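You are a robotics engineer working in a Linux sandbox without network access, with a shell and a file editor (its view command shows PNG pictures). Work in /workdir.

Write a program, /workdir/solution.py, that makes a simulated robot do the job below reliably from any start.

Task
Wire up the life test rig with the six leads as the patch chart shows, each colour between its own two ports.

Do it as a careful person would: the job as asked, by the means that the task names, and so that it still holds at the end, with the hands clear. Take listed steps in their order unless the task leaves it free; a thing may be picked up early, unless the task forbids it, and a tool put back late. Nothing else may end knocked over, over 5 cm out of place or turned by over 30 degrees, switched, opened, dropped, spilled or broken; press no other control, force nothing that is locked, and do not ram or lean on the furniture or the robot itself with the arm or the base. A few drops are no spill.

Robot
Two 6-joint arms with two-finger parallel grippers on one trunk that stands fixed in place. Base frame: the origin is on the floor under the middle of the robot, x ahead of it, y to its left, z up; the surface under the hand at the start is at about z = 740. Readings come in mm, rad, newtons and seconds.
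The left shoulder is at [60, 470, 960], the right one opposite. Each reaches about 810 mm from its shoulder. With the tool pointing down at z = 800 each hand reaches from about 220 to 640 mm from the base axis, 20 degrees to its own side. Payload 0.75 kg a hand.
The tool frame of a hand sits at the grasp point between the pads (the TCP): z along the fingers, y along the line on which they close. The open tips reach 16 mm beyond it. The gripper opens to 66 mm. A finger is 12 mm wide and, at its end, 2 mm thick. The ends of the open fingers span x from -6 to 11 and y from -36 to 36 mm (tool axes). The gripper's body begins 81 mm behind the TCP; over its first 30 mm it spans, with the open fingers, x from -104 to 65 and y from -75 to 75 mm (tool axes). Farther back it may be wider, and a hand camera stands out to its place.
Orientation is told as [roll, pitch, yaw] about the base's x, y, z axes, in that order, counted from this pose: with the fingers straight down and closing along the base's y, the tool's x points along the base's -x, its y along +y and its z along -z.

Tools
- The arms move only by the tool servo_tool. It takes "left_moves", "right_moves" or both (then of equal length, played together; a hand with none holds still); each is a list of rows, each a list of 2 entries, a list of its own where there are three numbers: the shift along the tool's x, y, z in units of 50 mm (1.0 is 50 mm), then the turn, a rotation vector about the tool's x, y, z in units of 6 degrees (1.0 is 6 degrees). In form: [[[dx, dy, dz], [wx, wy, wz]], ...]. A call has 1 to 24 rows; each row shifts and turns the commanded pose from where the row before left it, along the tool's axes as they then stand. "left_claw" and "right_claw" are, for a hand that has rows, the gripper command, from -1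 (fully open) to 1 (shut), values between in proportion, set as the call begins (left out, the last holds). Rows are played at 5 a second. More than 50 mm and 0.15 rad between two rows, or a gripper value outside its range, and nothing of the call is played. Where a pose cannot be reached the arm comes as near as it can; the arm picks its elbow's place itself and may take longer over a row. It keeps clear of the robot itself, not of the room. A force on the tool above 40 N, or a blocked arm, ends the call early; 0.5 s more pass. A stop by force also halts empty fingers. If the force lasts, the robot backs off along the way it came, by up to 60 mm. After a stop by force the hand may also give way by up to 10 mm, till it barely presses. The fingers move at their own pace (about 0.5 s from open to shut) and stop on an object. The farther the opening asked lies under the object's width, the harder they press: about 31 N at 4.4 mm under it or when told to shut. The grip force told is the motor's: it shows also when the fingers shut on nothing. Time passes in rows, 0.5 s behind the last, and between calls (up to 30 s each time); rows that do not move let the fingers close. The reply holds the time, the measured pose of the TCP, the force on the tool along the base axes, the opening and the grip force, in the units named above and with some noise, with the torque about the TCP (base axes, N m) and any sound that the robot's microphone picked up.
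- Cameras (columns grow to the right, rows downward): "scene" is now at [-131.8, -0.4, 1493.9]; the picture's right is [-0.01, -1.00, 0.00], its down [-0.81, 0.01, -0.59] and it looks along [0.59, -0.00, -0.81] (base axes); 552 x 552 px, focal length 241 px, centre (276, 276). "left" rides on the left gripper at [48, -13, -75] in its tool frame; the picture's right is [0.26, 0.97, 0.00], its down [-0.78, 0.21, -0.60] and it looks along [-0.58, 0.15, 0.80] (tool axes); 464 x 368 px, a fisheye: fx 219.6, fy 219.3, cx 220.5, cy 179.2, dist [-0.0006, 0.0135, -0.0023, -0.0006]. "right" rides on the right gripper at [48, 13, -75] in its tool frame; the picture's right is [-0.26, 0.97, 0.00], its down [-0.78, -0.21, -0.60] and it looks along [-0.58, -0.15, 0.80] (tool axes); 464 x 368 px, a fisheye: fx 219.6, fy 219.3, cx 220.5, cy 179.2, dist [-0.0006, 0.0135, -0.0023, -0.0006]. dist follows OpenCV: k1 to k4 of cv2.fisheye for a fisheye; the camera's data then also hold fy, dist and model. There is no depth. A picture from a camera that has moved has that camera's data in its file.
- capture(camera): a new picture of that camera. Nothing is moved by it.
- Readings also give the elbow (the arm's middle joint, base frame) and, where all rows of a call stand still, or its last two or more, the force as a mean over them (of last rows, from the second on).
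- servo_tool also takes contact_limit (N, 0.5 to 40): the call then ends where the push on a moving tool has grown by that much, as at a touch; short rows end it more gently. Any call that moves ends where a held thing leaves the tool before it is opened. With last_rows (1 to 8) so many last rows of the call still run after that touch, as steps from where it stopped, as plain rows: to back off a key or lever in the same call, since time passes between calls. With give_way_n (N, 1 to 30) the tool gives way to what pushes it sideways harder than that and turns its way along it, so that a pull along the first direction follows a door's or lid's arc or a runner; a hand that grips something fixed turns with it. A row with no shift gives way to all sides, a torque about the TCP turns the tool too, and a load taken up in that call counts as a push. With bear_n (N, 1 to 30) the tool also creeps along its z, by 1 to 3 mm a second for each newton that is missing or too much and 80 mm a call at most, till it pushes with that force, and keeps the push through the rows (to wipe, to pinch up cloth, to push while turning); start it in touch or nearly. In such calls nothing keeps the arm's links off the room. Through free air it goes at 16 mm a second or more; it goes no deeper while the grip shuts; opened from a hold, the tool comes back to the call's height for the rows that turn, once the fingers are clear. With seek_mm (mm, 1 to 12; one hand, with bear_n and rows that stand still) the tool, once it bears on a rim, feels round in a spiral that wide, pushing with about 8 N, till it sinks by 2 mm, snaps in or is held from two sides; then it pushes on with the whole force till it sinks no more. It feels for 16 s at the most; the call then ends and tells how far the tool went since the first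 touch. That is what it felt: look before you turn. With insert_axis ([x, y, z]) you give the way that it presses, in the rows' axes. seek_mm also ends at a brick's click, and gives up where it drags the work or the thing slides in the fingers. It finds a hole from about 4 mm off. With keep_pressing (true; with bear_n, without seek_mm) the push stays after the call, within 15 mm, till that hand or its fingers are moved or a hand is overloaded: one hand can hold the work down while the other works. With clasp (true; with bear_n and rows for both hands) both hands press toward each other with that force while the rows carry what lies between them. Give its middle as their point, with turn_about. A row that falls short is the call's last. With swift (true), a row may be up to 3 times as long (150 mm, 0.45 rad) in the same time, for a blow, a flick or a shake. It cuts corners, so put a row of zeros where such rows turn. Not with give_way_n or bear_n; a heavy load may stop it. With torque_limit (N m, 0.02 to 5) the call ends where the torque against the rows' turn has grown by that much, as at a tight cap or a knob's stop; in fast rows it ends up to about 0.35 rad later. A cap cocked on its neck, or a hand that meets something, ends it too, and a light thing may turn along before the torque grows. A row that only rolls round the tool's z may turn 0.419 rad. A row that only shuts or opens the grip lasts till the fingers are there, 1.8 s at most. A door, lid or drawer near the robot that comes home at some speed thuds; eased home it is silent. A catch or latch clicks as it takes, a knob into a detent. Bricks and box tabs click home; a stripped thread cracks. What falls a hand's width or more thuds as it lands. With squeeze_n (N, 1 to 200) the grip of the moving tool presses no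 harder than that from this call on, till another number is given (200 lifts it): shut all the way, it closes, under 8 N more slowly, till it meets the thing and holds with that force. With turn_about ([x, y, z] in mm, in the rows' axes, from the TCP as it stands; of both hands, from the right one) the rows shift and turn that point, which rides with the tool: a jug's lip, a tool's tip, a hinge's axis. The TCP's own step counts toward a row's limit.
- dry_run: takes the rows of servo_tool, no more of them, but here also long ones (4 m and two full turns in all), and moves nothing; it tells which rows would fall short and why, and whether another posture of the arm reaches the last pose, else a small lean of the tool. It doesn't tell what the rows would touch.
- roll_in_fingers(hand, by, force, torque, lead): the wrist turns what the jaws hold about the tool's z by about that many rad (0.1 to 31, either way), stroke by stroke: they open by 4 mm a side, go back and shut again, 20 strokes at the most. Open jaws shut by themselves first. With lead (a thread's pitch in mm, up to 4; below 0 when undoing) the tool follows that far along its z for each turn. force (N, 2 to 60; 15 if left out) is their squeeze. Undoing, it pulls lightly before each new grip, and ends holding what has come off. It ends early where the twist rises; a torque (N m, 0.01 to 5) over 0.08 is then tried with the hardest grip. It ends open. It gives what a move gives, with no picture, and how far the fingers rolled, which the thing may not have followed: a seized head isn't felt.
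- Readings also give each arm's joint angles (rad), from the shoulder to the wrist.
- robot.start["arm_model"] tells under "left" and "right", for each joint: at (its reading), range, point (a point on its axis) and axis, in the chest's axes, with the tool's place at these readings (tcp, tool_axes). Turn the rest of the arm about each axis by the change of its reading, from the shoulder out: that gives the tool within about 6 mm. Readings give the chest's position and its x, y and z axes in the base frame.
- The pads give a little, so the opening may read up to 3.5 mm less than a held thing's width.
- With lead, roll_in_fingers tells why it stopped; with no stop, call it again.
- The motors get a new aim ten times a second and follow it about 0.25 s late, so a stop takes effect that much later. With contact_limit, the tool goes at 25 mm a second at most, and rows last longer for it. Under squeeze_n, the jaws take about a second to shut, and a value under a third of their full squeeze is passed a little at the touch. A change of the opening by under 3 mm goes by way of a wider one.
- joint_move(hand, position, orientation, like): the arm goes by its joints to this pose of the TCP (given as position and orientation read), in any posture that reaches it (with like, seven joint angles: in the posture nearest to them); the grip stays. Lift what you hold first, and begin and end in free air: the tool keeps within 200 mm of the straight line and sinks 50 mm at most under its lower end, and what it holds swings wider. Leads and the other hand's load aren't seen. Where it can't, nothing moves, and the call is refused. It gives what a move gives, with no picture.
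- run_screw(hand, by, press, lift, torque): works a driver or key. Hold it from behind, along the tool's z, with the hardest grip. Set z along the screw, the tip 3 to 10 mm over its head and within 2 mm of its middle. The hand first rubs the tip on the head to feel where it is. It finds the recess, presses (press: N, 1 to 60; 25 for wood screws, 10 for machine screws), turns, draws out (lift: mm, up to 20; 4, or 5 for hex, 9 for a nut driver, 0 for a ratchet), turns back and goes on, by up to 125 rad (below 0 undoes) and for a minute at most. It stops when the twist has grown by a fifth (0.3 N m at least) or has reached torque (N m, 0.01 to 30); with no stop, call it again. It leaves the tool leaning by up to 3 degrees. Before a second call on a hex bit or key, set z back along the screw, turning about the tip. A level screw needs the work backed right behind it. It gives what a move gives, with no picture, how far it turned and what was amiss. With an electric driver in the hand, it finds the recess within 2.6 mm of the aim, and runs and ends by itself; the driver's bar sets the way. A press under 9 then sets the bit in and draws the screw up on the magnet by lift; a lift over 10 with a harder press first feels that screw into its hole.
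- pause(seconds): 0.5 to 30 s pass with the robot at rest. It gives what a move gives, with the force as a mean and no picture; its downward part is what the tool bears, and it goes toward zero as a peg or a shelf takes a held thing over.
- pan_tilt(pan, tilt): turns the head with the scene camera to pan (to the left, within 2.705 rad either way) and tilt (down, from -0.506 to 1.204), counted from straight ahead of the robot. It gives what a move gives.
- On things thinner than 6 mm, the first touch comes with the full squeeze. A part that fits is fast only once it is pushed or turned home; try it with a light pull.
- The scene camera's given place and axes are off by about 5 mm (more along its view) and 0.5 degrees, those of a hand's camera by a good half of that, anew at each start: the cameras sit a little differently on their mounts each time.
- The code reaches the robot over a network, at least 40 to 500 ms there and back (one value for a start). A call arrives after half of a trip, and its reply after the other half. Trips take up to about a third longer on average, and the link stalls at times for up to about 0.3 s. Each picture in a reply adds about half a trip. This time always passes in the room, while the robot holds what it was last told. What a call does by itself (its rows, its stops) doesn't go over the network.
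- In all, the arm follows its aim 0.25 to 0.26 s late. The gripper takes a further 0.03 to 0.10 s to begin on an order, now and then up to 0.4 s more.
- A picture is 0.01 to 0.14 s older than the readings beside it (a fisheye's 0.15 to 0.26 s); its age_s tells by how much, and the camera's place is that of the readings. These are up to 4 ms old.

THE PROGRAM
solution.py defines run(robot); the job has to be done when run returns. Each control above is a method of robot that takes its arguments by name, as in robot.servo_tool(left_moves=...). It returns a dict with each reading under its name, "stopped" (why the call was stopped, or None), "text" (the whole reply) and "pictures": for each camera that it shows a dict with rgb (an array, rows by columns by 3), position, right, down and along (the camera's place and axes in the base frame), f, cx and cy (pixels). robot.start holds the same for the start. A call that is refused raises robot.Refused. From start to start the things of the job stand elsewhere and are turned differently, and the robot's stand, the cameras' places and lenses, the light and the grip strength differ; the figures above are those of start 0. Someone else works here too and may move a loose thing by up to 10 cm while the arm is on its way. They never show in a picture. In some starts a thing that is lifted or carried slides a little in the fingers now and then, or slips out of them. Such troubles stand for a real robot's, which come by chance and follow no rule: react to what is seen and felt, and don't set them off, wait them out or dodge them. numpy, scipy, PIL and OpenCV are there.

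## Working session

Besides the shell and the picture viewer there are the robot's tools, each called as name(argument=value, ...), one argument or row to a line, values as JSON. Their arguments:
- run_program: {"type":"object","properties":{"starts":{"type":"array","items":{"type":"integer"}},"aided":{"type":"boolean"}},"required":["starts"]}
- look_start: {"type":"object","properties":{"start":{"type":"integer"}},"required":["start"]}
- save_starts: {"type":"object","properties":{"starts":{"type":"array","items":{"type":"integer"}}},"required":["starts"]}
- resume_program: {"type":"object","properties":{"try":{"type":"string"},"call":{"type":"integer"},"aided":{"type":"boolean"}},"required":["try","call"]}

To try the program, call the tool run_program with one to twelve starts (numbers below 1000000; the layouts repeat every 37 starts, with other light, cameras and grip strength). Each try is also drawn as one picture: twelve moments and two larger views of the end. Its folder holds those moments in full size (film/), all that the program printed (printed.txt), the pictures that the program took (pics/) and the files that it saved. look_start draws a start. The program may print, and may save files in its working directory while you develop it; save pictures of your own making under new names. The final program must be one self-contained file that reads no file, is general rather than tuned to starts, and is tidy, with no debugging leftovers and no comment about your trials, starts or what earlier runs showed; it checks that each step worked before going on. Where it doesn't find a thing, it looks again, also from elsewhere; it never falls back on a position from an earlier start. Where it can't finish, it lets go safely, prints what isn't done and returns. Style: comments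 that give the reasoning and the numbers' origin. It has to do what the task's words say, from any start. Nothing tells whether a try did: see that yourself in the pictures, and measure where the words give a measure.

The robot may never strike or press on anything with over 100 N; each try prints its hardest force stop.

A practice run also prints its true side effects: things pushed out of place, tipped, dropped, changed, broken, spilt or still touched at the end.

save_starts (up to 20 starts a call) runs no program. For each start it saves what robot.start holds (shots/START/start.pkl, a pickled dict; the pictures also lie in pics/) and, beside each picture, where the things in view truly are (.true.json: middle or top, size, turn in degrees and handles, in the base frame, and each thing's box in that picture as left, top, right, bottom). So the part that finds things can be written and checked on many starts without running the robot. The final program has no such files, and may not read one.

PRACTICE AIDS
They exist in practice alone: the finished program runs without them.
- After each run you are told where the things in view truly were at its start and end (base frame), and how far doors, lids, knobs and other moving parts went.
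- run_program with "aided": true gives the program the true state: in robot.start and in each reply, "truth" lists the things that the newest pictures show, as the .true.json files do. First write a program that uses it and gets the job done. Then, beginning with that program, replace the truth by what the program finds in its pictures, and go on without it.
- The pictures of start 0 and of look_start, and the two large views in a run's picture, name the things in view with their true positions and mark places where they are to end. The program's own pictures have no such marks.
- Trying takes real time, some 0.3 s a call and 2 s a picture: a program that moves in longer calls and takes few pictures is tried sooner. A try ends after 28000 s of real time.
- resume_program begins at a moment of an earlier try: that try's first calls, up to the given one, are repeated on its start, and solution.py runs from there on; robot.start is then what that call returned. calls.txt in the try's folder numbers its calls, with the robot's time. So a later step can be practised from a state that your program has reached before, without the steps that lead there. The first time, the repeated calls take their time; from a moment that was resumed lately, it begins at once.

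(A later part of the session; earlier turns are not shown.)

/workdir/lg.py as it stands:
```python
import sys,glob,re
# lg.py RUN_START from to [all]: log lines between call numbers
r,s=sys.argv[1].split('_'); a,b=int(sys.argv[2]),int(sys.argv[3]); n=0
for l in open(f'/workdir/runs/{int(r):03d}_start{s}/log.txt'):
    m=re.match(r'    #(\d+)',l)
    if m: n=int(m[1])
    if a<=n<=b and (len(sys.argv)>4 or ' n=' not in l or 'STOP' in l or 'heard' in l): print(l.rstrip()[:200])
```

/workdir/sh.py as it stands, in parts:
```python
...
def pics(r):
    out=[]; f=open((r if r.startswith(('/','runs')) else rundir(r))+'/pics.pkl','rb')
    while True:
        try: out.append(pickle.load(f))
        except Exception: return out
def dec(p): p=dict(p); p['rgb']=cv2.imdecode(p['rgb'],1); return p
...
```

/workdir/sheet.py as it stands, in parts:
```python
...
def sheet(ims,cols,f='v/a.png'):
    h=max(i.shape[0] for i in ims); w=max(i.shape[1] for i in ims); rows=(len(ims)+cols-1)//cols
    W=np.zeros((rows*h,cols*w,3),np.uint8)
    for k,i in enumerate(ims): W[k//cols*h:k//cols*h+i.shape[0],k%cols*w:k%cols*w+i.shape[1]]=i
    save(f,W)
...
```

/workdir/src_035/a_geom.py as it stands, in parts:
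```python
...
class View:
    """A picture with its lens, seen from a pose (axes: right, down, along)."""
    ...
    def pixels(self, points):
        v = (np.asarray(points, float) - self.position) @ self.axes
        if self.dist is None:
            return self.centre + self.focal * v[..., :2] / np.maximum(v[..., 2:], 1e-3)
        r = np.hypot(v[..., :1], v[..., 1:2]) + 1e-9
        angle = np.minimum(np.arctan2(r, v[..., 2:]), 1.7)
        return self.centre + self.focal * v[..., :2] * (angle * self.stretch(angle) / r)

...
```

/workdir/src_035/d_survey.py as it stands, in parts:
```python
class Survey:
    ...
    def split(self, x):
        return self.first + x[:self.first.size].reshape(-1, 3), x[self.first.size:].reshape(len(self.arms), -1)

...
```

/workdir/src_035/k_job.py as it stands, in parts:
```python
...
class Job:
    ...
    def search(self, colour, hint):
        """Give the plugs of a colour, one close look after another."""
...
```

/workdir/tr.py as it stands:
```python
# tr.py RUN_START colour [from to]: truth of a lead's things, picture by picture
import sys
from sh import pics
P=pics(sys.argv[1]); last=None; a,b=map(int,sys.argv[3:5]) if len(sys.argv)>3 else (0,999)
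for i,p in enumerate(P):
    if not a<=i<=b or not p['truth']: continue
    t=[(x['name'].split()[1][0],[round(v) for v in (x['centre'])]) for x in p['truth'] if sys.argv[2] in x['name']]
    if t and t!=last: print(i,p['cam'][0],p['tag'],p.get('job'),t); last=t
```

```bash
cd /workdir && for s in 59 60 61 74 87 89 92 118 122 151; do echo "== $s"; grep -B4 -A3 "STOP" runs/035_start$s/log.txt | grep -v "^  push\|^travel\|^== " | cut -c1-150; done
```

```text
== 59
    #266 [494.5] r n=2 (403 -145 800) F (-6.0 -3.0 26.0) op 11.40  
PECK 0 True 14.16 seen (-0.74 0.05 -1.59) (0.00 0.00 0.00) 0
    #267 [495.6] r n=2 (403 -146 796) F (0.00 2.00 1.00) op 23.70 STOP stopped in row 2 (right hand): the force on the tool passed its limit at 40 N (
    #268 [497.4] r n=5 (374 -141 845) F (5.0 10.0 -6.0) op 23.70  
    #269 [503.2] r n=24 (289 -471 1013) F (2.00 1.00 -8.0) op 23.70  
== 60
PECK 0 False 12.04 seen (0.69 -0.08 -1.68) (0.00 0.00 0.00) 0
    #231 [436.1] r n=3 (497 -16.7 823) F (-0.00 2.00 4.0) op 12.20  
    #232 [438.3] r n=7 (496 -18.3 825) F (17.0 22.0 -17.0) op 12.30  
  pull (-1.90 -1.14 -10.2)
    #233 [439.7] r n=2 (492 -20.3 826) F (-6.0 -10.0 -1.00) op 12.30 STOP stopped in row 2 (right hand): the force on the tool passed its limit at 40 
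  pull (-5.5 -3.7 -8.9)
    #234 [442.6] r n=10 (494 -21.3 864) F (11.0 16.0 -5.0) op 12.30  
  pull (-2.86 -3.7 28.9)
== 61
    #262 [427.3] r n=2 (391 -97 813) F (-8.0 -5.0 28.0) op 11.70  
PECK 0 True 14.26 seen (0.54 -1.16 -0.55) (0.00 0.00 0.00) 0
    #263 [428.1] r n=2 (390 -99 804) F (-2.00 -4.0 2.00) op 21.80 STOP stopped in row 2 (right hand): the force on the tool passed its limit at 40 N (
    #264 [429.8] r n=5 (359 -91 853) F (5.0 12.0 -6.0) op 24.90  
    #265 [435.3] r n=24 (286 -480 1013) F (1.00 1.00 -7.0) op 24.90  
--
    #505 [816.5] r n=2 (534 -165 828) F (-9.0 -10.0 20.0) op 11.90  
    #506 [817.5] r n=2 (534 -165 826) F (-12.0 -10.0 26.0) op 11.90  [heard: snap]
    #507 [818.7] r n=2 (534 -165 827) F (-6.0 -3.0 5.0) op 11.90 STOP stopped in row 2 (right hand): the force on the tool passed its limit at 40 N (t
PECK 0 True 12.22 seen (-0.68 -0.32 -1.32) (0.00 0.00 0.00) 0
    #508 [820.2] r n=2 (535 -165 828) F (1.00 2.00 -4.0) op 21.80  
--
    #598 [978.0] r n=24 (306 -303 945) F (3.0 0.00 3.0) op 11.60  
    #599 [979.7] r n=5 (304 -304 798) F (3.0 2.00 4.0) op 11.60  
    #600 [980.7] r n=2 (304 -304 778) F (-9.0 -7.0 5.0) op 11.60  
    #601 [981.7] r n=2 (303 -304 766) F (-11.0 -6.0 11.0) op 11.60  
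    #602 [983.2] r n=3 (303 -303 766) F (4.0 3.0 2.00) op 11.60 STOP stopped in row 3 (right hand): the force on the tool passed its limit at 40 N (th
    #603 [984.0] r n=1 (302 -304 766) F (-2.00 -0.00 0.00) op 11.60  
touch (0.43 -0.30 9.3)
    #604 [985.0] r n=1 (303 -304 766) F (2.00 1.00 -3.0) op 26.60  
== 74
    #291 [570.5] r n=2 (452 -83 798) F (-9.0 -14.0 25.0) op 11.50  
PECK 0 True 14.23 seen (-0.59 -0.90 -0.92) (0.00 0.00 0.00) 0
    #292 [571.7] r n=2 (451 -83 793) F (0.00 0.00 2.00) op 21.80 STOP stopped in row 1 (right hand): the force on the tool passed its limit at 40 N (t
    #293 [573.7] r n=5 (423 -85 842) F (7.0 12.0 -6.0) op 22.80  
    #294 [579.5] r n=24 (297 -461 1017) F (1.00 1.00 -7.0) op 22.80  
--
    #468 [898.3] r n=2 (455 -127 799) F (-4.0 -5.0 26.0) op 11.90  
PECK 0 True 14.99 seen (-0.51 0.44 -1.53) (0.00 0.00 0.00) 0
    #469 [899.5] r n=3 (453 -128 794) F (-0.00 -1.00 2.00) op 21.80 STOP stopped in row 2 (right hand): the force on the tool passed its limit at 40 N
    #470 [901.5] r n=5 (426 -130 844) F (7.0 10.0 -6.0) op 22.70  
    #471 [907.3] r n=24 (297 -463 1015) F (2.00 0.00 -8.0) op 22.70  
== 87
    #438 [764.8] r n=2 (357 -86 806) F (-5.0 -4.0 26.0) op 11.70  
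PECK 0 True 13.62 seen (-0.47 -0.13 -2.05) (0.00 0.00 0.00) 0
    #439 [765.8] r n=2 (356 -87 801) F (-1.00 -4.0 2.00) op 23.10 STOP stopped in row 2 (right hand): the force on the tool passed its limit at 40 N (
    #440 [767.5] r n=5 (326 -84 850) F (5.0 12.0 -7.0) op 23.20  
    #441 [773.3] r n=24 (282 -479 1011) F (-1.00 0.00 -9.0) op 23.20  
--
    #625 [1085.3] l n=2 (497 22.6 824) F (-8.0 6.0 26.0) op 12.00  
PECK 0 True 12.75 seen (1.32 -0.63 -0.61) (0.00 0.00 0.00) 0
    #626 [1086.3] l n=3 (496 23.9 817) F (1.00 -4.0 1.00) op 21.90 STOP stopped in row 2 (left hand): the force on the tool passed its limit at 40 N (
    #627 [1088.1] l n=5 (467 26.3 869) F (9.0 -12.0 -5.0) op 22.60  
    #628 [1093.2] l n=21 (426 266 889) F (3.0 -2.00 5.0) op 66.10  
== 89
PECK 0 True 13.53 seen (0.28 0.23 -2.31) (0.00 0.00 0.00) 0
    #906 [1598.0] l n=3 (535 -8.7 817) F (9.0 -12.0 -5.0) op 21.60  
    #907 [1599.6] l n=4 (503 4.9 847) F (11.0 -13.0 -9.0) op 21.60  
    #908 [1602.1] l n=23 (476 58 888) F (-1.00 2.00 -2.00) op 21.60 STOP stopped in row 8 (left hand): the force on the tool passed its limit at 40 N 
    #909 [1604.0] l n=5 (502 1.00 861) F (-8.0 10.0 5.0) op 21.60  
    #910 [1606.2] l n=6 (459 45.6 888) F (8.0 -11.0 -7.0) op 21.60  
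== 92
    #403 [782.2] r n=2 (403 -22.1 806) F (-5.0 -6.0 24.0) op 12.00  
PECK 0 True 13.72 seen (-0.16 0.29 -3.5) (0.00 0.00 0.00) 0
    #404 [783.3] r n=2 (402 -22.5 803) F (-1.00 -3.0 1.00) op 20.80 STOP stopped in row 2 (right hand): the force on the tool passed its limit at 40 N
    #405 [785.0] r n=5 (372 -17.5 853) F (4.0 14.0 -4.0) op 20.80  
    #406 [790.7] r n=24 (287 -498 1019) F (3.0 -1.00 -5.0) op 20.80  
== 118
    #177 [344.0] l n=2 (432 -58 824) F (-13.0 18.0 27.0) op 11.80  
PECK 0 True 13.76 seen (1.22 -0.03 -0.08) (0.00 0.00 0.00) 0
    #178 [345.0] l n=3 (434 -56 820) F (0.00 1.00 2.00) op 21.80 STOP stopped in row 2 (left hand): the force on the tool passed its limit at 40 N (th
    #179 [346.8] l n=5 (401 -55 870) F (7.0 -16.0 -6.0) op 20.70  
    #180 [352.4] l n=23 (283 504 1015) F (4.0 0.00 -4.0) op 20.70  
== 122
    #172 [308.0] l n=2 (485 40.7 819) F (-11.0 15.0 19.0) op 11.70  
PECK 0 True 14.07 seen (-0.56 0.24 -2.64) (0.00 0.00 0.00) 0
    #173 [308.9] l n=2 (485 42.0 815) F (-1.00 2.00 2.00) op 21.80 STOP stopped in row 2 (left hand): the force on the tool passed its limit at 40 N (
    #174 [310.6] l n=5 (454 39.6 867) F (8.0 -14.0 -5.0) op 22.90  
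    #175 [315.8] l n=22 (293 490 1027) F (7.0 2.00 0.00) op 22.90  
--
    #263 [448.0] r n=2 (357 27.2 805) F (-7.0 -17.0 26.0) op 11.80  
PECK 0 True 13.35 seen (0.12 0.29 -1.46) (0.50 -0.25 0.00) 0
    #264 [449.0] r n=2 (356 26.3 799) F (1.00 4.0 1.00) op 21.70 STOP stopped in row 2 (right hand): the force on the tool passed its limit at 40 N (t
    #265 [450.7] r n=5 (324 29.4 849) F (4.0 14.0 -7.0) op 22.90  
    #266 [456.3] r n=24 (285 -503 1015) F (-3.0 1.00 -7.0) op 22.90  
== 151
    #370 [636.6] r n=2 (556 -68 819) F (-17.0 -16.0 24.0) op 11.70  
PECK 0 True 13.79 seen (-0.34 0.99 -0.84) (0.00 0.00 0.00) 0
    #371 [637.4] r n=2 (557 -68 814) F (3.0 3.0 0.00) op 21.90 STOP stopped in row 2 (right hand): the force on the tool passed its limit at 40 N (the
    #372 [639.1] r n=5 (525 -70 862) F (10.0 13.0 -7.0) op 23.40  
    #373 [644.0] r n=21 (446 -295 891) F (2.00 2.00 4.0) op 66.20  
--
    #518 [870.8] r n=2 (560 -109 823) F (-6.0 -4.0 25.0) op 11.60  
PECK 0 True 13.18 seen (-0.50 0.41 -1.28) (0.00 0.00 0.00) 0
    #519 [871.7] r n=3 (558 -110 815) F (-1.00 -1.00 1.00) op 24.80 STOP stopped in row 2 (right hand): the force on the tool passed its limit at 40 N
    #520 [873.4] r n=5 (529 -110 865) F (9.0 11.0 -6.0) op 24.80  
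    #521 [878.3] r n=21 (467 -318 888) F (2.00 1.00 4.0) op 66.20  
```

```bash
cd /workdir && python lg.py 35_122 1055 1078 all | cut -c1-150; python tr.py 35_122 green 170 300; cat > st_proud.py <<'E'
import sys,glob
from sh import pics
for d in sorted(glob.glob(f'runs/{int(sys.argv[1]):03d}_*')):
    P=pics(d); hist={}
    for i,p in enumerate(P):
        for t in p['truth'] or []:
            if 'plug' in t['name'] and t['tilt']<25 and 790<t['centre'][2]<825:
                k=(t['name'][:3],round(t['centre'][0]/25+.01),round(t['centre'][1]/25+.01)); hist.setdefault(k,[]).append((i,t['centre'][2],t['tilt']))
    for k,h in hist.items():
        z=[x[1]-(813 if x[1]>806 else 798) for x in h]
        if len(h)>2 and max(z[-2:])>1.5: print(d[-3:],k,[(h[i][0],z[i],h[i][2]) for i in range(len(h)) if i==0 or z[i]!=z[i-1]],h[-1][0])
E
for r in 35 32 31; do python st_proud.py $r; done
```

```text
    #1055 pic 183 left green
sight goal (-2.12 -1.31 -1.27) tip (23.1 1.39 26.9) -0.03 4.94 off (4.8 -13.4 14.2)
  miss (0.76 1.66) 14.19
    #1056 [1745.8] l n=5 (495 218 831) F (-7.0 3.0 11.0) op 11.90
  entry (1.21 -10.2 0.39) -6.46
    #1057 [1746.7] l n=1 (495 218 831) F (-7.0 4.0 11.0) op 11.90
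    #1058 pic 184 left green
sight goal (-2.42 -1.68 -1.07) tip (23.2 1.19 27.0) -0.03 4.67 off (1.60 -10.1 0.04)
FEEL 0.09
sight goal (-2.42 -1.68 -1.07) tip (23.1 1.21 27.1) -0.03 4.68 off (1.69 -10.1 0.02)
  miss (1.44 -8.7) 0.00
    #1059 [1749.7] l n=7 (495 225 841) F (3.0 -3.0 -2.00) op 11.90
  miss (-0.21 -0.20) 9.95
    #1060 [1751.4] l n=5 (493 228 830) F (-2.00 2.00 6.0) op 11.90
  entry (-0.73 0.29 -1.53) -6.46
    #1061 [1752.5] l n=2 (494 228 826) F (-0.00 1.00 6.0) op 11.90
  push 6.00 (-1.09 0.61 -6.0)
    #1062 [1753.6] l n=2 (494 228 821) F (-5.0 4.0 12.0) op 11.90
  push 9.00 (-0.80 0.17 -11.0)
    #1063 [1754.7] l n=2 (494 228 818) F (-11.0 7.0 20.0) op 11.90  [heard: snap]
  push 12.00 (-0.69 0.04 -13.6)
    #1064 [1755.8] l n=2 (494 228 818) F (-12.0 8.0 26.0) op 11.90
  push 14.00 (-0.30 0.10 -14.2)
PECK 0 True 14.20 seen (-0.70 0.36 -1.53) (0.00 0.00 0.00) 0
    #1065 [1756.9] l n=2 (494 229 814) F (-4.0 3.0 0.00) op 21.90
    #1066 [1758.4] l n=4 (466 226 858) F (8.0 -7.0 -7.0) op 21.90
== green
    #1067 [1764.0] l n=24 (373 450 939) F (-7.0 -0.00 -3.0) op 65.90
    #1068 [1765.0] l n=2 (374 453 880) F (2.00 -1.00 5.0) op 65.90
    #1069 [1765.9] l n=1 (374 454 879) F (2.00 -1.00 5.0) op 65.90
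    #1070 pic 185 left inspect
inspect left (340 448 746) []
    #1071 [1768.6] l n=6 (293 489 1028) F (9.0 0.00 3.0) op 65.90
    #1072 pic 186 scene
wide counter 0.49 0.49 (0.00 2.50 0.00)
scene green [[(400 369) 2.55 0.81] [(477 317) -0.61 0.49]]
    #1073 [1773.6] l n=9 (430 367 882) F (1.00 -1.00 5.0) op 65.90
    #1074 [1774.5] l n=1 (430 368 881) F (1.00 -1.00 5.0) op 65.90
    #1075 pic 187 left inspect
inspect left (400 369 746) [[(399 373) 2.45 0.98] [(485 300) -0.73 0.53]]
staging 17.08
plan green lead in sample EARTH left (399 373) 2.45 0.17 0 [(380 448) 2.12 left]
    #1076 [1778.9] l n=4 (404 365 797) F (3.0 -0.00 5.0) op 26.90
    #1077 [1779.7] l n=1 (405 365 795) F (2.00 0.00 4.0) op 26.90
    #1078 pic 188 left hover
hover [[(-0.68 0.12) -0.00 0.97]]
gaps (inf inf) (inf inf) False
170 s hang green lead in battery EARTH [('l', [304, -81, 1059]), ('p', [300, -26, 1211]), ('p', [305, -83, 838])]
171 s laid green lead in battery EARTH [('l', [300, 237, 755]), ('p', [359, 410, 746]), ('p', [289, 34, 747])]
174 s hang green lead in battery EARTH [('l', [352, 394, 1072]), ('p', [351, 436, 1289]), ('p', [348, 366, 851])]
175 s hang green lead in battery EARTH [('l', [278, -65, 1055]), ('p', [302, -26, 1221]), ('p', [283, -21, 838])]
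176 s laid green lead in battery EARTH [('l', [323, 229, 761]), ('p', [402, 412, 746]), ('p', [275, 31, 746])]
180 l grip green lead in battery EARTH [('l', [322, 232, 767]), ('p', [402, 408, 795]), ('p', [276, 32, 746])]
181 s hang green lead in battery EARTH [('l', [407, 393, 1044]), ('p', [343, 372, 1203]), ('p', [415, 391, 822])]
182 s hang green lead in battery EARTH [('l', [311, 494, 1052]), ('p', [235, 533, 1202]), ('p', [344, 466, 834])]
183 l green green lead in battery EARTH [('l', [501, 245, 805]), ('p', [507, 203, 841]), ('p', [401, 369, 747])]
184 l green green lead in battery EARTH [('l', [500, 245, 801]), ('p', [504, 206, 827]), ('p', [401, 369, 747])]
185 l inspect green lead in battery EARTH [('l', [500, 249, 797]), ('p', [504, 217, 814]), ('p', [401, 368, 747])]
189 s laid green lead in sample EARTH [('l', [470, 271, 793]), ('p', [503, 216, 816]), ('p', [381, 433, 746])]
192 l grip green lead in sample EARTH [('l', [467, 269, 805]), ('p', [503, 216, 816]), ('p', [384, 431, 792])]
193 l green green lead in sample EARTH [('l', [467, 186, 845]), ('p', [504, 216, 819]), ('p', [363, 182, 825])]
194 l green green lead in sample EARTH [('l', [468, 188, 841]), ('p', [504, 216, 819]), ('p', [363, 184, 812])]
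195 s  green lead in sample EARTH [('l', [467, 190, 838]), ('p', [504, 216, 819]), ('p', [361, 193, 798])]
122 ('gre', 20, 9) [(185, 1.0, 3), (189, 3.0, 2), (193, 6.0, 1)] 195
151 ('blu', 23, -4) [(116, 3.0, 2)] 195
t58 ('blu', 20, -8) [(109, 2.0, 2)] 161
t61 ('blu', 22, -7) [(100, 3.0, 1), (118, 4.0, 1)] 170
t74 ('whi', 24, -7) [(34, 2.0, 2)] 132
t87 ('red', 20, 1) [(125, 2.0, 2), (130, 3.0, 2)] 156
t89 ('blu', 22, -5) [(118, 2.0, 2), (172, 3.0, 2)] 192
t54 ('blu', 23, -5) [(103, 2.0, 2)] 161
t55 ('gre', 22, 4) [(153, 0.0, 2), (154, 2.0, 3)] 163
t85 ('gre', 20, 9) [(192, 2.0, 2), (193, 1.0, 6), (194, 2.0, 2), (198, 3.0, 2), (202, 4.0, 1)] 213
t41 ('blu', 20, -6) [(120, 3.0, 3)] 175
t44 ('yel', 9, -8) [(66, 1.0, 11), (76, -3.0, 10), (86, 8.0, 11), (96, 7.0, 13), (106, 8.0, 10)] 106
t44 ('yel', 22, 18) [(71, 2.0, 5), (81, 10.0, 2), (101, 11.0, 6)] 101
```

```bash
cd /workdir && cat > st_proud2.py <<'E'
import sys,glob,collections
from sh import pics
C=collections.Counter(); 
for r in sys.argv[1:]:
  for d in sorted(glob.glob(f'runs/{int(r):03d}_*')):
    P=pics(d); hist=[]
    for i,p in enumerate(P):
        for t in p['truth'] or []:
            if 'plug' in t['name'] and t['tilt']<25 and 790<t['centre'][2]<825:
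                c=t['centre']
                for h in hist:
                    if h[0]==t['name'] and abs(h[1][0]-c[0])+abs(h[1][1]-c[1])<8: break
                else: h=[t['name'],c,[]]; hist.append(h)
                h[2].append((i,c[2],t['tilt'],t['yaw'],sum(p['filled']) if 'filled' in p else 0))
    for n,c,h in hist:
        if len(h)<3: continue
        base=813 if h[-1][1]>806 else 798
        seq=[(int(x[1]-base),x[2]) for x in h if x[1]-base<9]
        if len(seq)<2: continue
        C[seq[-1]]+=1
        if len({s[0] for s in seq})>1 or seq[-1][0]>0: print(r,d[-3:],n[:3],base,[s for i,s in enumerate(seq) if i==0 or s!=seq[i-1]],sorted({x[3] for x in h if x[1]-base<9}))
print(sorted(C.items()))
E
python st_proud2.py 35 32; python - <<'E'
from sh import *
from lib0 import project
ims=[]
for r,i,c in (('35_122',185,(504,217,808)),('35_122',187,(504,217,808)),('35_122',190,(504,217,808)),('35_122',193,(504,217,808)),('35_122',194,(504,217,808))):
    p=dec(pics(r)[i]); from dev import *
    v=View(p,*p['view']); u=v.pixels(np.array(c,float)).astype(int); print(u)
    im=cv2.copyMakeBorder(p['rgb'],50,50,50,50,0)[max(u[1],0):u[1]+100,max(u[0],0):u[0]+100]
    if im.shape[:2]==(100,100): ims.append(cv2.resize(im[::-1,::-1],None,fx=4,fy=4,interpolation=cv2.INTER_CUBIC))
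sheet(ims,4)
E
```

```text
35 114 bla 813 [(0, 1), (1, 0)] [-87.0, -86.0, -85.0]
35 122 whi 813 [(1, 0)] [-89.0]
35 122 red 813 [(-1, 8), (0, 1), (0, 2), (0, 4)] [82.0, 86.0, 88.0]
35 122 gre 813 [(1, 3), (3, 2), (6, 1)] [-101.0, 86.0, 124.0]
35 151 blu 813 [(3, 2), (3, 1)] [-87.0, -86.0]
35 151 gre 798 [(1, 1), (1, 0)] [-179.0]
35 t58 blu 813 [(2, 2)] [0.0]
35 t58 gre 813 [(7, 17), (-2, 5)] [78.0, 93.0]
35 t59 bla 813 [(1, 1), (1, 0)] [146.0]
35 t60 yel 813 [(1, 1), (1, 0), (0, 0)] [-87.0]
35 t61 blu 813 [(3, 1), (4, 1), (4, 0)] [-94.0, -91.0]
35 t74 whi 813 [(2, 2)] [-107.0, -106.0]
35 t87 red 813 [(2, 2), (3, 2), (3, 1), (3, 2)] [-100.0]
35 t89 whi 813 [(1, 1), (1, 0), (1, 1)] [-89.0, -87.0]
35 t89 blu 813 [(2, 2), (3, 2)] [82.0, 92.0]
35 t89 blu 798 [(0, 0), (1, 1)] [-90.0, -87.0]
32 t49 blu 798 [(1, 5), (1, 1), (1, 0)] [108.0]
32 t53 gre 813 [(0, 4), (0, 1), (1, 1), (1, 0)] [121.0]
32 t54 blu 813 [(2, 2), (2, 3), (2, 2)] [-88.0, -86.0]
32 t55 red 798 [(1, 6), (1, 1), (1, 0)] [-97.0, -96.0]
32 t55 gre 813 [(0, 2), (2, 3), (2, 2)] [-175.0, -174.0, -173.0]
32 t77 whi 798 [(0, 4), (0, 1), (1, 0), (1, 1), (1, 0)] [6.0, 7.0, 8.0]
32 t81 whi 798 [(0, 1), (0, 0), (1, 0)] [-5.0, -4.0]
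32 t81 blu 813 [(2, 2), (1, 4), (1, 3), (1, 0), (1, 1)] [-159.0, -157.0, -156.0, 161.0, 162.0, 164.0]
32 t85 gre 813 [(2, 2), (1, 6), (2, 2), (3, 2), (4, 1)] [-179.0, 155.0, 160.0, 178.0]
32 t85 gre 798 [(0, 2), (1, 1), (1, 0)] [92.0, 93.0]
[((-2, 5), 1), ((0, 0), 207), ((0, 1), 22), ((0, 2), 2), ((0, 4), 1), ((1, 0), 10), ((1, 1), 3), ((2, 2), 4), ((3, 1), 1), ((3, 2), 2), ((4, 0), 1), ((4, 1), 1), ((6, 1), 1)]
[  4 218]
[ 62 217]
[ -3 187]
[236 158]
[232 171]
```

View /workdir/v/a.png

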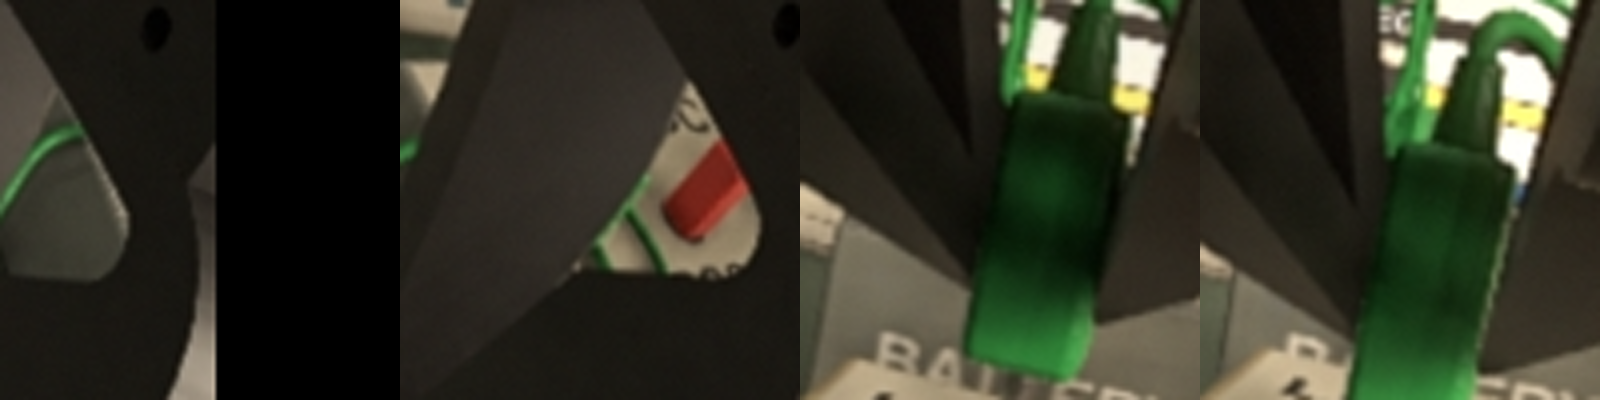

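```bash
cd /workdir && cat > st_snap.py <<'E'
import sys,glob,re,numpy as np
from sh import pics
# for every snap: the pushes round it and the plug's true height when last seen
for r in sys.argv[1:]:
  for d in sorted(glob.glob(f'runs/{int(r):03d}_*')):
    P=pics(d); L=open(d+'/log.txt').read().split('\n'); k=0
    for i,l in enumerate(L):
        m=re.match(r'    #(\d+) pic (\d+)',l)
        if m: k=int(m[2])
        if l.startswith('plan'): job=l.split()[1:6]
        if l.startswith('PECK 0 True'):
            c=[t for t in P[k]['truth'] if t['name']==job[0]+' plug' and t['centre'][2]>800 and t['tilt']<30]
            if not c: continue
            c=min(c,key=lambda t:np.linalg.norm(np.subtract(t['centre'],P[k]['pose'][0]))); 
            later=[t for p in P[k+1:] for t in p['truth'] or [] if t['name']==c['name'] and t['tilt']<12 and t['centre'][2]<823 and np.linalg.norm(np.subtract(t['centre'],c['centre'])[:2])<22]
            if not later: continue
            base=798 if job[3]=='sample' else 813
            j=i-1; seq=[]
            while not L[j].startswith('  entry'):
                if L[j].startswith('  push'):
                    w=L[j].replace('(','').replace(')','').split(); F=re.search(r'F \(([^)]*)\)',L[j-1])[1].split()
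                    seq.append(f"{float(w[1]):.0f}:{-float(w[4]):.1f}"+('*' if 'snap' in L[j-1] else '')+f"[{float(w[2]):.1f},{float(w[3]):.1f}]")
                if 'eased' in L[j]: seq.append('E')
                j-=1
            after=[x for x in L[i+1:i+4] if 'heard' in x or 'STOP' in x]
            print(r,d[-3:],job[0][:3],job[3][0]+job[4],'z',int(later[0]['centre'][2]-base),int(later[-1]['centre'][2]-base),'t',later[-1]['tilt'],'tilt0',c['tilt'],' '.join(seq[::-1][-4:]),['STOP' if 'STOP' in a else a[-22:] for a in after] or '')
E
python st_snap.py 35 > /tmp/snap35.txt; awk '$7>=2' /tmp/snap35.txt; echo; awk '$7<2' /tmp/snap35.txt | shuf -n 30 --random-source=/bin/ls; grep -h "heard" runs/035_*/log.txt | grep -o "heard[^]]*" | sort | uniq -c
```

```text
35 122 gre bEARTH z 1 6 t 1 tilt0 2 6:6.0[-1.1,0.6] 9:11.0[-0.8,0.2] 12:13.6*[-0.7,0.0] 14:14.2[-0.3,0.1] 
35 151 blu c3 z 3 3 t 1 tilt0 2 9:8.6[-0.7,0.5] 12:12.2[-0.3,0.3] 15:13.2*[0.1,0.5] 17:13.2[0.5,0.7] ['STOP']
35 t58 blu c3 z 2 2 t 2 tilt0 3 9:12.0[-0.2,1.2] 12:12.4[-0.1,1.2] 15:12.9*[0.0,0.9] 17:13.1[0.0,0.7] 
35 t61 blu c3 z 3 4 t 0 tilt0 2 9:9.2[-0.9,0.4] 12:11.3[-0.7,0.6] 15:12.4*[-0.6,0.5] 17:12.2[-0.5,0.5] 
35 t74 whi c1 z 2 2 t 2 tilt0 6 9:9.5[-0.3,0.6] 12:11.4[-0.1,1.1] 15:12.7*[-0.2,1.3] 17:13.1[0.1,1.6] 
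35 t87 red bPOS z 2 3 t 2 tilt0 6 9:7.1[0.2,0.2] 12:11.4[0.9,-0.4] 15:12.5*[1.2,-0.6] 17:12.8[1.4,-0.9] ['STOP']
35 t89 blu c3 z 2 3 t 2 tilt0 1 9:11.6[-1.4,0.3] 12:12.3[-1.1,1.0] 15:12.6*[-1.2,0.8] 17:13.0[-1.0,1.1] 

35 t92 bla cCOM z 0 0 t 1 tilt0 4 6:1.0[1.9,-0.2] 9:8.3[0.6,0.1] 12:13.8*[1.7,0.1] 14:14.2[2.1,-0.1] 
35 t60 red bPOS z 0 0 t 0 tilt0 5 6:6.7[-0.5,0.1] 9:11.5[-0.7,0.3] 12:13.7*[-0.3,-0.1] 14:14.0[-0.2,-0.3] 
35 151 red sFEED z 0 0 t 0 tilt0 6 6:3.4[-0.3,0.5] 9:8.4[-0.5,0.3] 12:14.2*[-0.7,0.1] 14:14.5[-0.5,-0.1] 
35 t59 blu sB z 0 0 t 0 tilt0 1 9:1.5[-0.8,-0.4] 12:7.7[-1.5,-0.3] 15:14.5*[-1.4,0.0] 17:15.1[-0.9,0.8] 
35 t60 blu sB z 0 0 t 0 tilt0 1 6:2.0[0.1,-0.3] 9:8.3[0.2,-0.3] 12:13.6*[-0.1,-0.1] 14:13.7[0.0,0.1] 
35 118 blu sB z 0 0 t 0 tilt0 0 6:8.3[-0.6,-0.1] 9:13.7*[-0.7,-0.0] 11:14.0[-0.4,0.3] 
35 t61 bla bNEG z 0 0 t 0 tilt0 3 6:8.4[-0.5,-0.0] 9:13.3*[-0.6,0.1] 11:13.6[-0.3,-0.0] 
35 114 red sFEED z 0 0 t 0 tilt0 5 6:3.0[-0.7,-0.0] 9:8.6[-0.9,-0.1] 12:14.1*[-0.9,-0.1] 14:14.5[-0.6,-0.5] 
35 114 gre bEARTH z 0 0 t 0 tilt0 5 6:1.9[0.1,-0.2] 9:7.1[-0.3,-0.1] 12:13.7*[-0.3,0.0] 14:14.1[-0.4,0.1] 
35 114 gre sEARTH z 0 0 t 0 tilt0 3 9:3.8[-0.8,0.2] 12:11.4[-1.2,0.4] 15:14.3*[-0.8,0.1] 17:14.5[-0.7,-0.2] 
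35 151 yel sA z 0 0 t 0 tilt0 1 6:8.2[1.4,-0.3] 9:10.8[1.4,-0.2] 12:15.0*[1.4,-0.4] 14:15.1[1.5,-0.4] 
35 118 bla cCOM z 0 0 t 0 tilt0 2 6:0.9[0.5,0.3] 9:7.4[-0.9,0.3] 12:13.6*[-0.8,0.1] 14:13.8[-0.5,-0.1] ['STOP']
35 t60 red sFEED z 0 0 t 0 tilt0 6 9:1.9[0.1,0.5] 12:7.6[-0.4,0.6] 15:13.7*[-0.6,0.6] 17:13.9[-0.3,0.4] 
35 118 whi sC z 0 0 t 0 tilt0 2 6:4.4[-0.1,-0.1] 9:9.3[-0.3,0.1] 12:13.8*[-0.2,0.1] 14:14.0[0.0,0.6] 
35 t89 blu sB z 0 1 t 1 tilt0 2 6:9.6[-0.5,0.4] 9:13.8*[-0.5,0.3] 11:13.9[-0.4,0.5] 
35 118 yel sA z 0 0 t 0 tilt0 1 6:2.4[-0.3,-0.1] 9:7.9[-0.3,-0.0] 12:13.7*[-0.3,0.1] 14:13.9[-0.1,0.3] 
35 t92 whi c1 z 0 0 t 2 tilt0 0 9:2.4[-1.4,-0.2] 12:8.6[-2.2,-0.6] 15:13.7*[-1.9,-0.4] 17:13.9[-1.6,-0.1] 
35 151 bla cCOM z 0 0 t 0 tilt0 2 6:1.2[0.0,-0.5] 9:8.6[-1.6,0.3] 12:13.8*[-1.3,0.2] 14:14.1[-0.5,0.0] 
35 118 red bPOS z 0 0 t 0 tilt0 4 6:1.6[0.9,-0.0] 9:7.1[0.7,0.1] 12:12.5*[0.7,0.1] 14:13.1[0.8,-0.3] 
35 122 red sFEED z 0 0 t 1 tilt0 4 12:7.7[1.7,1.2] 15:11.3[1.7,0.8] 15:15.2*[1.4,0.8] 17:15.5[1.5,0.1] 
35 122 blu c3 z 0 0 t 0 tilt0 3 6:2.2[-1.5,0.5] 9:8.3[-1.1,0.4] 12:13.7*[-0.9,0.0] 14:13.9[-0.6,-0.0] 
35 122 bla bNEG z 0 0 t 0 tilt0 0 6:9.6[-0.9,-0.2] 9:14.2*[-1.0,0.1] 11:14.4[-0.2,-0.1] 
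35 122 bla cCOM z 0 0 t 0 tilt0 2 6:7.8[-0.6,-0.2] 9:13.7*[-0.8,-0.3] 11:14.1[-0.7,-0.5] ['STOP']
35 122 yel c2 z 0 0 t 0 tilt0 3 6:7.6[-0.3,-0.2] 9:13.0*[-0.7,-0.0] 11:13.8[0.1,-0.0] 
35 t60 gre sEARTH z 0 0 t 1 tilt0 6 9:2.9[-0.5,0.1] 12:7.9[-0.9,0.2] 15:12.9*[-1.2,0.5] 17:13.6[-0.8,0.1] 
35 118 gre bEARTH z 0 0 t 0 tilt0 1 9:1.2[0.6,-0.8] 12:8.1[-0.3,-0.1] 15:13.5*[-0.3,0.0] 17:13.8[-0.1,-0.1] 
35 t92 red bPOS z 0 0 t 0 tilt0 2 6:9.3[-0.8,-0.2] 9:13.8*[-0.8,0.1] 11:13.9[-0.5,-0.0] 
35 122 red bPOS z 0 0 t 0 tilt0 5 6:2.4[-2.4,-0.2] 9:9.0[-2.7,-0.1] 12:14.3*[-2.6,-0.3] 14:14.5[-2.1,-1.0] 
35 118 red sFEED z 0 0 t 0 tilt0 4 6:1.9[-0.8,0.1] 9:7.8[-0.6,0.0] 12:13.7*[-0.7,0.2] 14:13.8[-0.5,0.0] 
35 122 gre sEARTH z 0 0 t 0 tilt0 3 6:3.1[-0.7,-0.2] 9:8.5[-0.8,-0.1] 12:14.1*[-1.0,-0.2] 14:14.4[-0.4,-0.6] 
    141 heard: snap
      1 heard: thud, thud
```

```bash
cd /workdir && python st_snap.py 32 > /tmp/snap32.txt; awk '$7>=1' /tmp/snap32.txt; cat > st_stand.py <<'E'
import sys,glob,re,numpy as np
from sh import pics
for d in sorted(glob.glob(f'runs/032_*')):
    P=pics(d); L=open(d+'/log.txt').read().split('\n'); k=0; out=''
    for i,l in enumerate(L):
        m=re.match(r'    #(\d+) pic (\d+)',l)
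        if m: k=int(m[2]); n=m[1]
        if l.startswith('plan'): job=l.split()[1:6]
        if l.startswith('PECK 0 True'): out+=' |'+job[0][:3]+job[3][0]+job[4][:3]
        if l.startswith('standing'):
            c=[t for t in P[k]['truth'] if t['name']==job[0]+' plug' and t['centre'][2]>790 and t['tilt']<30]
            if not c: continue
            c=min(c,key=lambda t:np.linalg.norm(np.subtract(t['centre'],P[k]['pose'][0])))
            out+=f" {float(l.split()[1]):.1f}/{c['centre'][2]-(798 if job[3]=='sample' else 813):.0f},{c['tilt']}"
    print(d[-2:],out)
E
python st_stand.py; grep -c "heard: snap" runs/032_*/log.txt
```

```text
32 t49 blu sB z 1 1 t 0 tilt0 6 9:10.7[-0.4,1.3] 12:10.9[-0.4,1.3] 15:14.2*[-1.0,0.6] 17:14.6[-0.8,0.7] 
32 t52 bla cCOM z 0 1 t 1 tilt0 5 6:3.5[0.9,0.9] 9:9.8[1.6,0.5] 12:13.6*[1.1,0.5] 14:13.9[1.3,0.5] 
32 t53 gre bEARTH z 0 1 t 0 tilt0 8 E 6:10.6[-0.6,0.4] 9:14.2*[-0.6,0.5] 11:14.8[0.1,0.9] 
32 t54 blu c3 z 2 2 t 2 tilt0 2 9:4.8[-0.3,0.4] 12:9.4[-0.1,0.2] 15:11.6*[0.1,-0.0] 17:12.3[0.7,0.4] 
32 t55 red sFEED z 1 1 t 0 tilt0 6 9:7.0[-0.4,0.4] 12:9.0[-0.2,0.1] 15:12.7*[-0.4,0.2] 17:13.1[-0.4,0.1] 
32 t55 gre bEARTH z 0 2 t 2 tilt0 1 6:3.2[-1.1,-0.0] 9:9.2[-0.9,-0.4] 12:12.5*[-1.0,-0.3] 14:13.8[-0.6,-0.5] 
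32 t77 whi sC z 0 1 t 0 tilt0 4 6:8.2[0.3,0.1] 9:12.0*[0.1,0.2] 11:13.5[0.1,0.5] 
32 t81 whi sC z 0 1 t 0 tilt0 6 6:3.4[-0.5,0.2] 9:9.5[-0.3,0.4] 12:13.9*[-0.2,0.3] 14:14.0[-0.1,0.4] 
32 t81 blu c3 z 2 1 t 1 tilt0 4 6:6.8[-0.9,0.8] 9:10.9[-0.9,0.6] 12:12.4*[-0.3,0.1] 14:12.8[0.6,-0.4] 
32 t85 gre bEARTH z 2 4 t 1 tilt0 0 12:12.4[0.1,-0.4] 15:12.9[1.1,-0.6] E 6:11.9[1.1,-0.3] 
32 t85 gre sEARTH z 0 1 t 0 tilt0 3 9:3.2[-0.1,0.5] 12:9.1[-0.1,0.0] 15:13.3*[-0.6,0.1] 17:13.6[-0.4,-0.1] 
32 t85 whi sC z 15 15 t 0 tilt0 0 6:7.8[-0.3,0.2] 9:13.7*[-0.5,0.2] 11:13.9[-0.2,0.3] 
49  |blabNEG 0.3/0,3 |blacCOM 0.1/0,1 |whic1 |whisC |yelc2 -0.1/0,1 |yelsA -0.1/0,1 |bluc3 0.8/0,1 |blusB -0.4/1,5 |redbPOS 0.1/0,1 |redsFEE -0.2/0,1 |grebEAR -0.1/0,2 |gresEAR -0.6/0,1
50  |blabNEG -1.3/0,4 |whic1 |whisC |yelc2 -2.5/0,2 |yelsA -0.6/0,1 |bluc3 -1.3/0,4 |blusB -0.1/0,1 |redbPOS -0.3/0,2 |redsFEE -0.5/0,1 |grebEAR -0.1/0,1 |gresEAR
51  |blabNEG 0.3/0,1 |blacCOM 0.0/0,1 |whic1 |whisC |yelc2 0.2/0,2 |yelsA 0.2/0,1 |bluc3 0.1/0,2 |blusB 0.4/0,1 |redbPOS 0.5/0,0 |redsFEE 0.6/0,1 |grebEAR -0.6/0,1 |gresEAR 0.0/0,0
52  |blabNEG 0.1/0,1 |whic1 |whisC |yelc2 0.6/0,1 |yelsA 0.3/0,1 |bluc3 0.7/0,1 |blusB -0.1/0,3 |redbPOS -0.2/0,1 |redsFEE 0.5/0,2 |grebEAR 0.7/0,0 |gresEAR -0.1/0,0 |blacCOM 1.2/0,4
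53  |blabNEG -0.2/0,0 |blacCOM 0.2/0,2 |whic1 |whisC |yelc2 0.3/0,3 |yelsA -0.0/0,1 |bluc3 0.7/0,4 |blusB 0.0/0,3 |redbPOS 0.2/0,3 |redsFEE 0.3/0,3 |grebEAR -0.7/0,4 |gresEAR -0.2/0,1
54  |blabNEG 0.2/0,1 |blacCOM 0.1/0,3 |whic1 |whisC |yelc2 0.1/0,1 |yelsA -0.1/0,2 |bluc3 2.4/2,2 1.5/2,3 |blusB 0.2/0,1 |redbPOS -0.4/0,2 |redsFEE -0.1/0,1 |grebEAR -0.0/0,3 |gresEAR -0.4/0,1
55  |blabNEG 0.5/0,2 |blacCOM -0.3/0,0 |whic1 |whisC |yelc2 -0.1/0,1 |yelsA 0.2/0,0 |bluc3 0.0/0,2 |blusB 0.5/0,3 |redbPOS 0.2/0,1 |redsFEE 0.8/1,6 |grebEAR 0.6/0,2 |gresEAR -0.0/0,1
56  |blabNEG 0.0/0,1 |blacCOM 0.4/0,2 |whic1 -0.4/0,2 |whisC |yelc2 -0.1/0,2 |yelsA 0.0/0,2 |bluc3 0.4/0,1 |blusB 0.1/0,0 |redbPOS 0.0/0,1 |redsFEE -0.2/0,4 |grebEAR -0.1/0,1 |gresEAR -0.5/0,1
57  |blabNEG -0.8/0,1 |blacCOM -3.8/0,1 |whic1 |whisC |yelc2 0.1/0,2 |yelsA -0.0/0,2 |bluc3 -0.1/0,3 |blusB -0.2/0,1 |redbPOS -0.3/0,1 |redsFEE -0.3/0,0 |grebEAR -0.2/0,1 |gresEAR -0.3/0,1
77  |blabNEG -0.5/0,1 |blacCOM 0.2/0,2 |whic1 -0.3/0,3 |whisC 0.1/0,4 |yelc2 0.5/0,2 |bluc3 0.1/0,2 |blusB -0.1/0,1 |redbPOS -0.3/0,1 |grebEAR -0.1/0,1 |gresEAR -0.7/0,1
81  |blabNEG -0.2/0,1 |blacCOM -0.3/0,0 |whic1 0.2/0,2 |whisC -0.2/0,1 |yelc2 0.3/0,1 |yelsA 0.3/0,1 |bluc3 2.2/2,2 2.9/1,4 |blusB -0.1/0,1 |redbPOS 0.3/0,2 |redsFEE -0.7/0,1 |grebEAR -0.1/0,1
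85  |blabNEG 0.1/0,1 |blacCOM -0.1/0,2 |whic1 |yelc2 0.3/0,4 |yelsA 0.2/0,1 |bluc3 0.4/0,1 |blusB -0.1/0,2 |redbPOS 0.8/0,2 |redsFEE -0.2/0,3 |grebEAR 3.4/2,2 3.0/1,6 |gresEAR 0.3/0,2 |whisC -0.0/15,0
runs/032_start49/log.txt:12
runs/032_start50/log.txt:11
runs/032_start51/log.txt:12
runs/032_start52/log.txt:12
runs/032_start53/log.txt:12
runs/032_start54/log.txt:12
runs/032_start55/log.txt:12
runs/032_start56/log.txt:12
runs/032_start57/log.txt:12
runs/032_start77/log.txt:10
runs/032_start81/log.txt:11
runs/032_start85/log.txt:12
```

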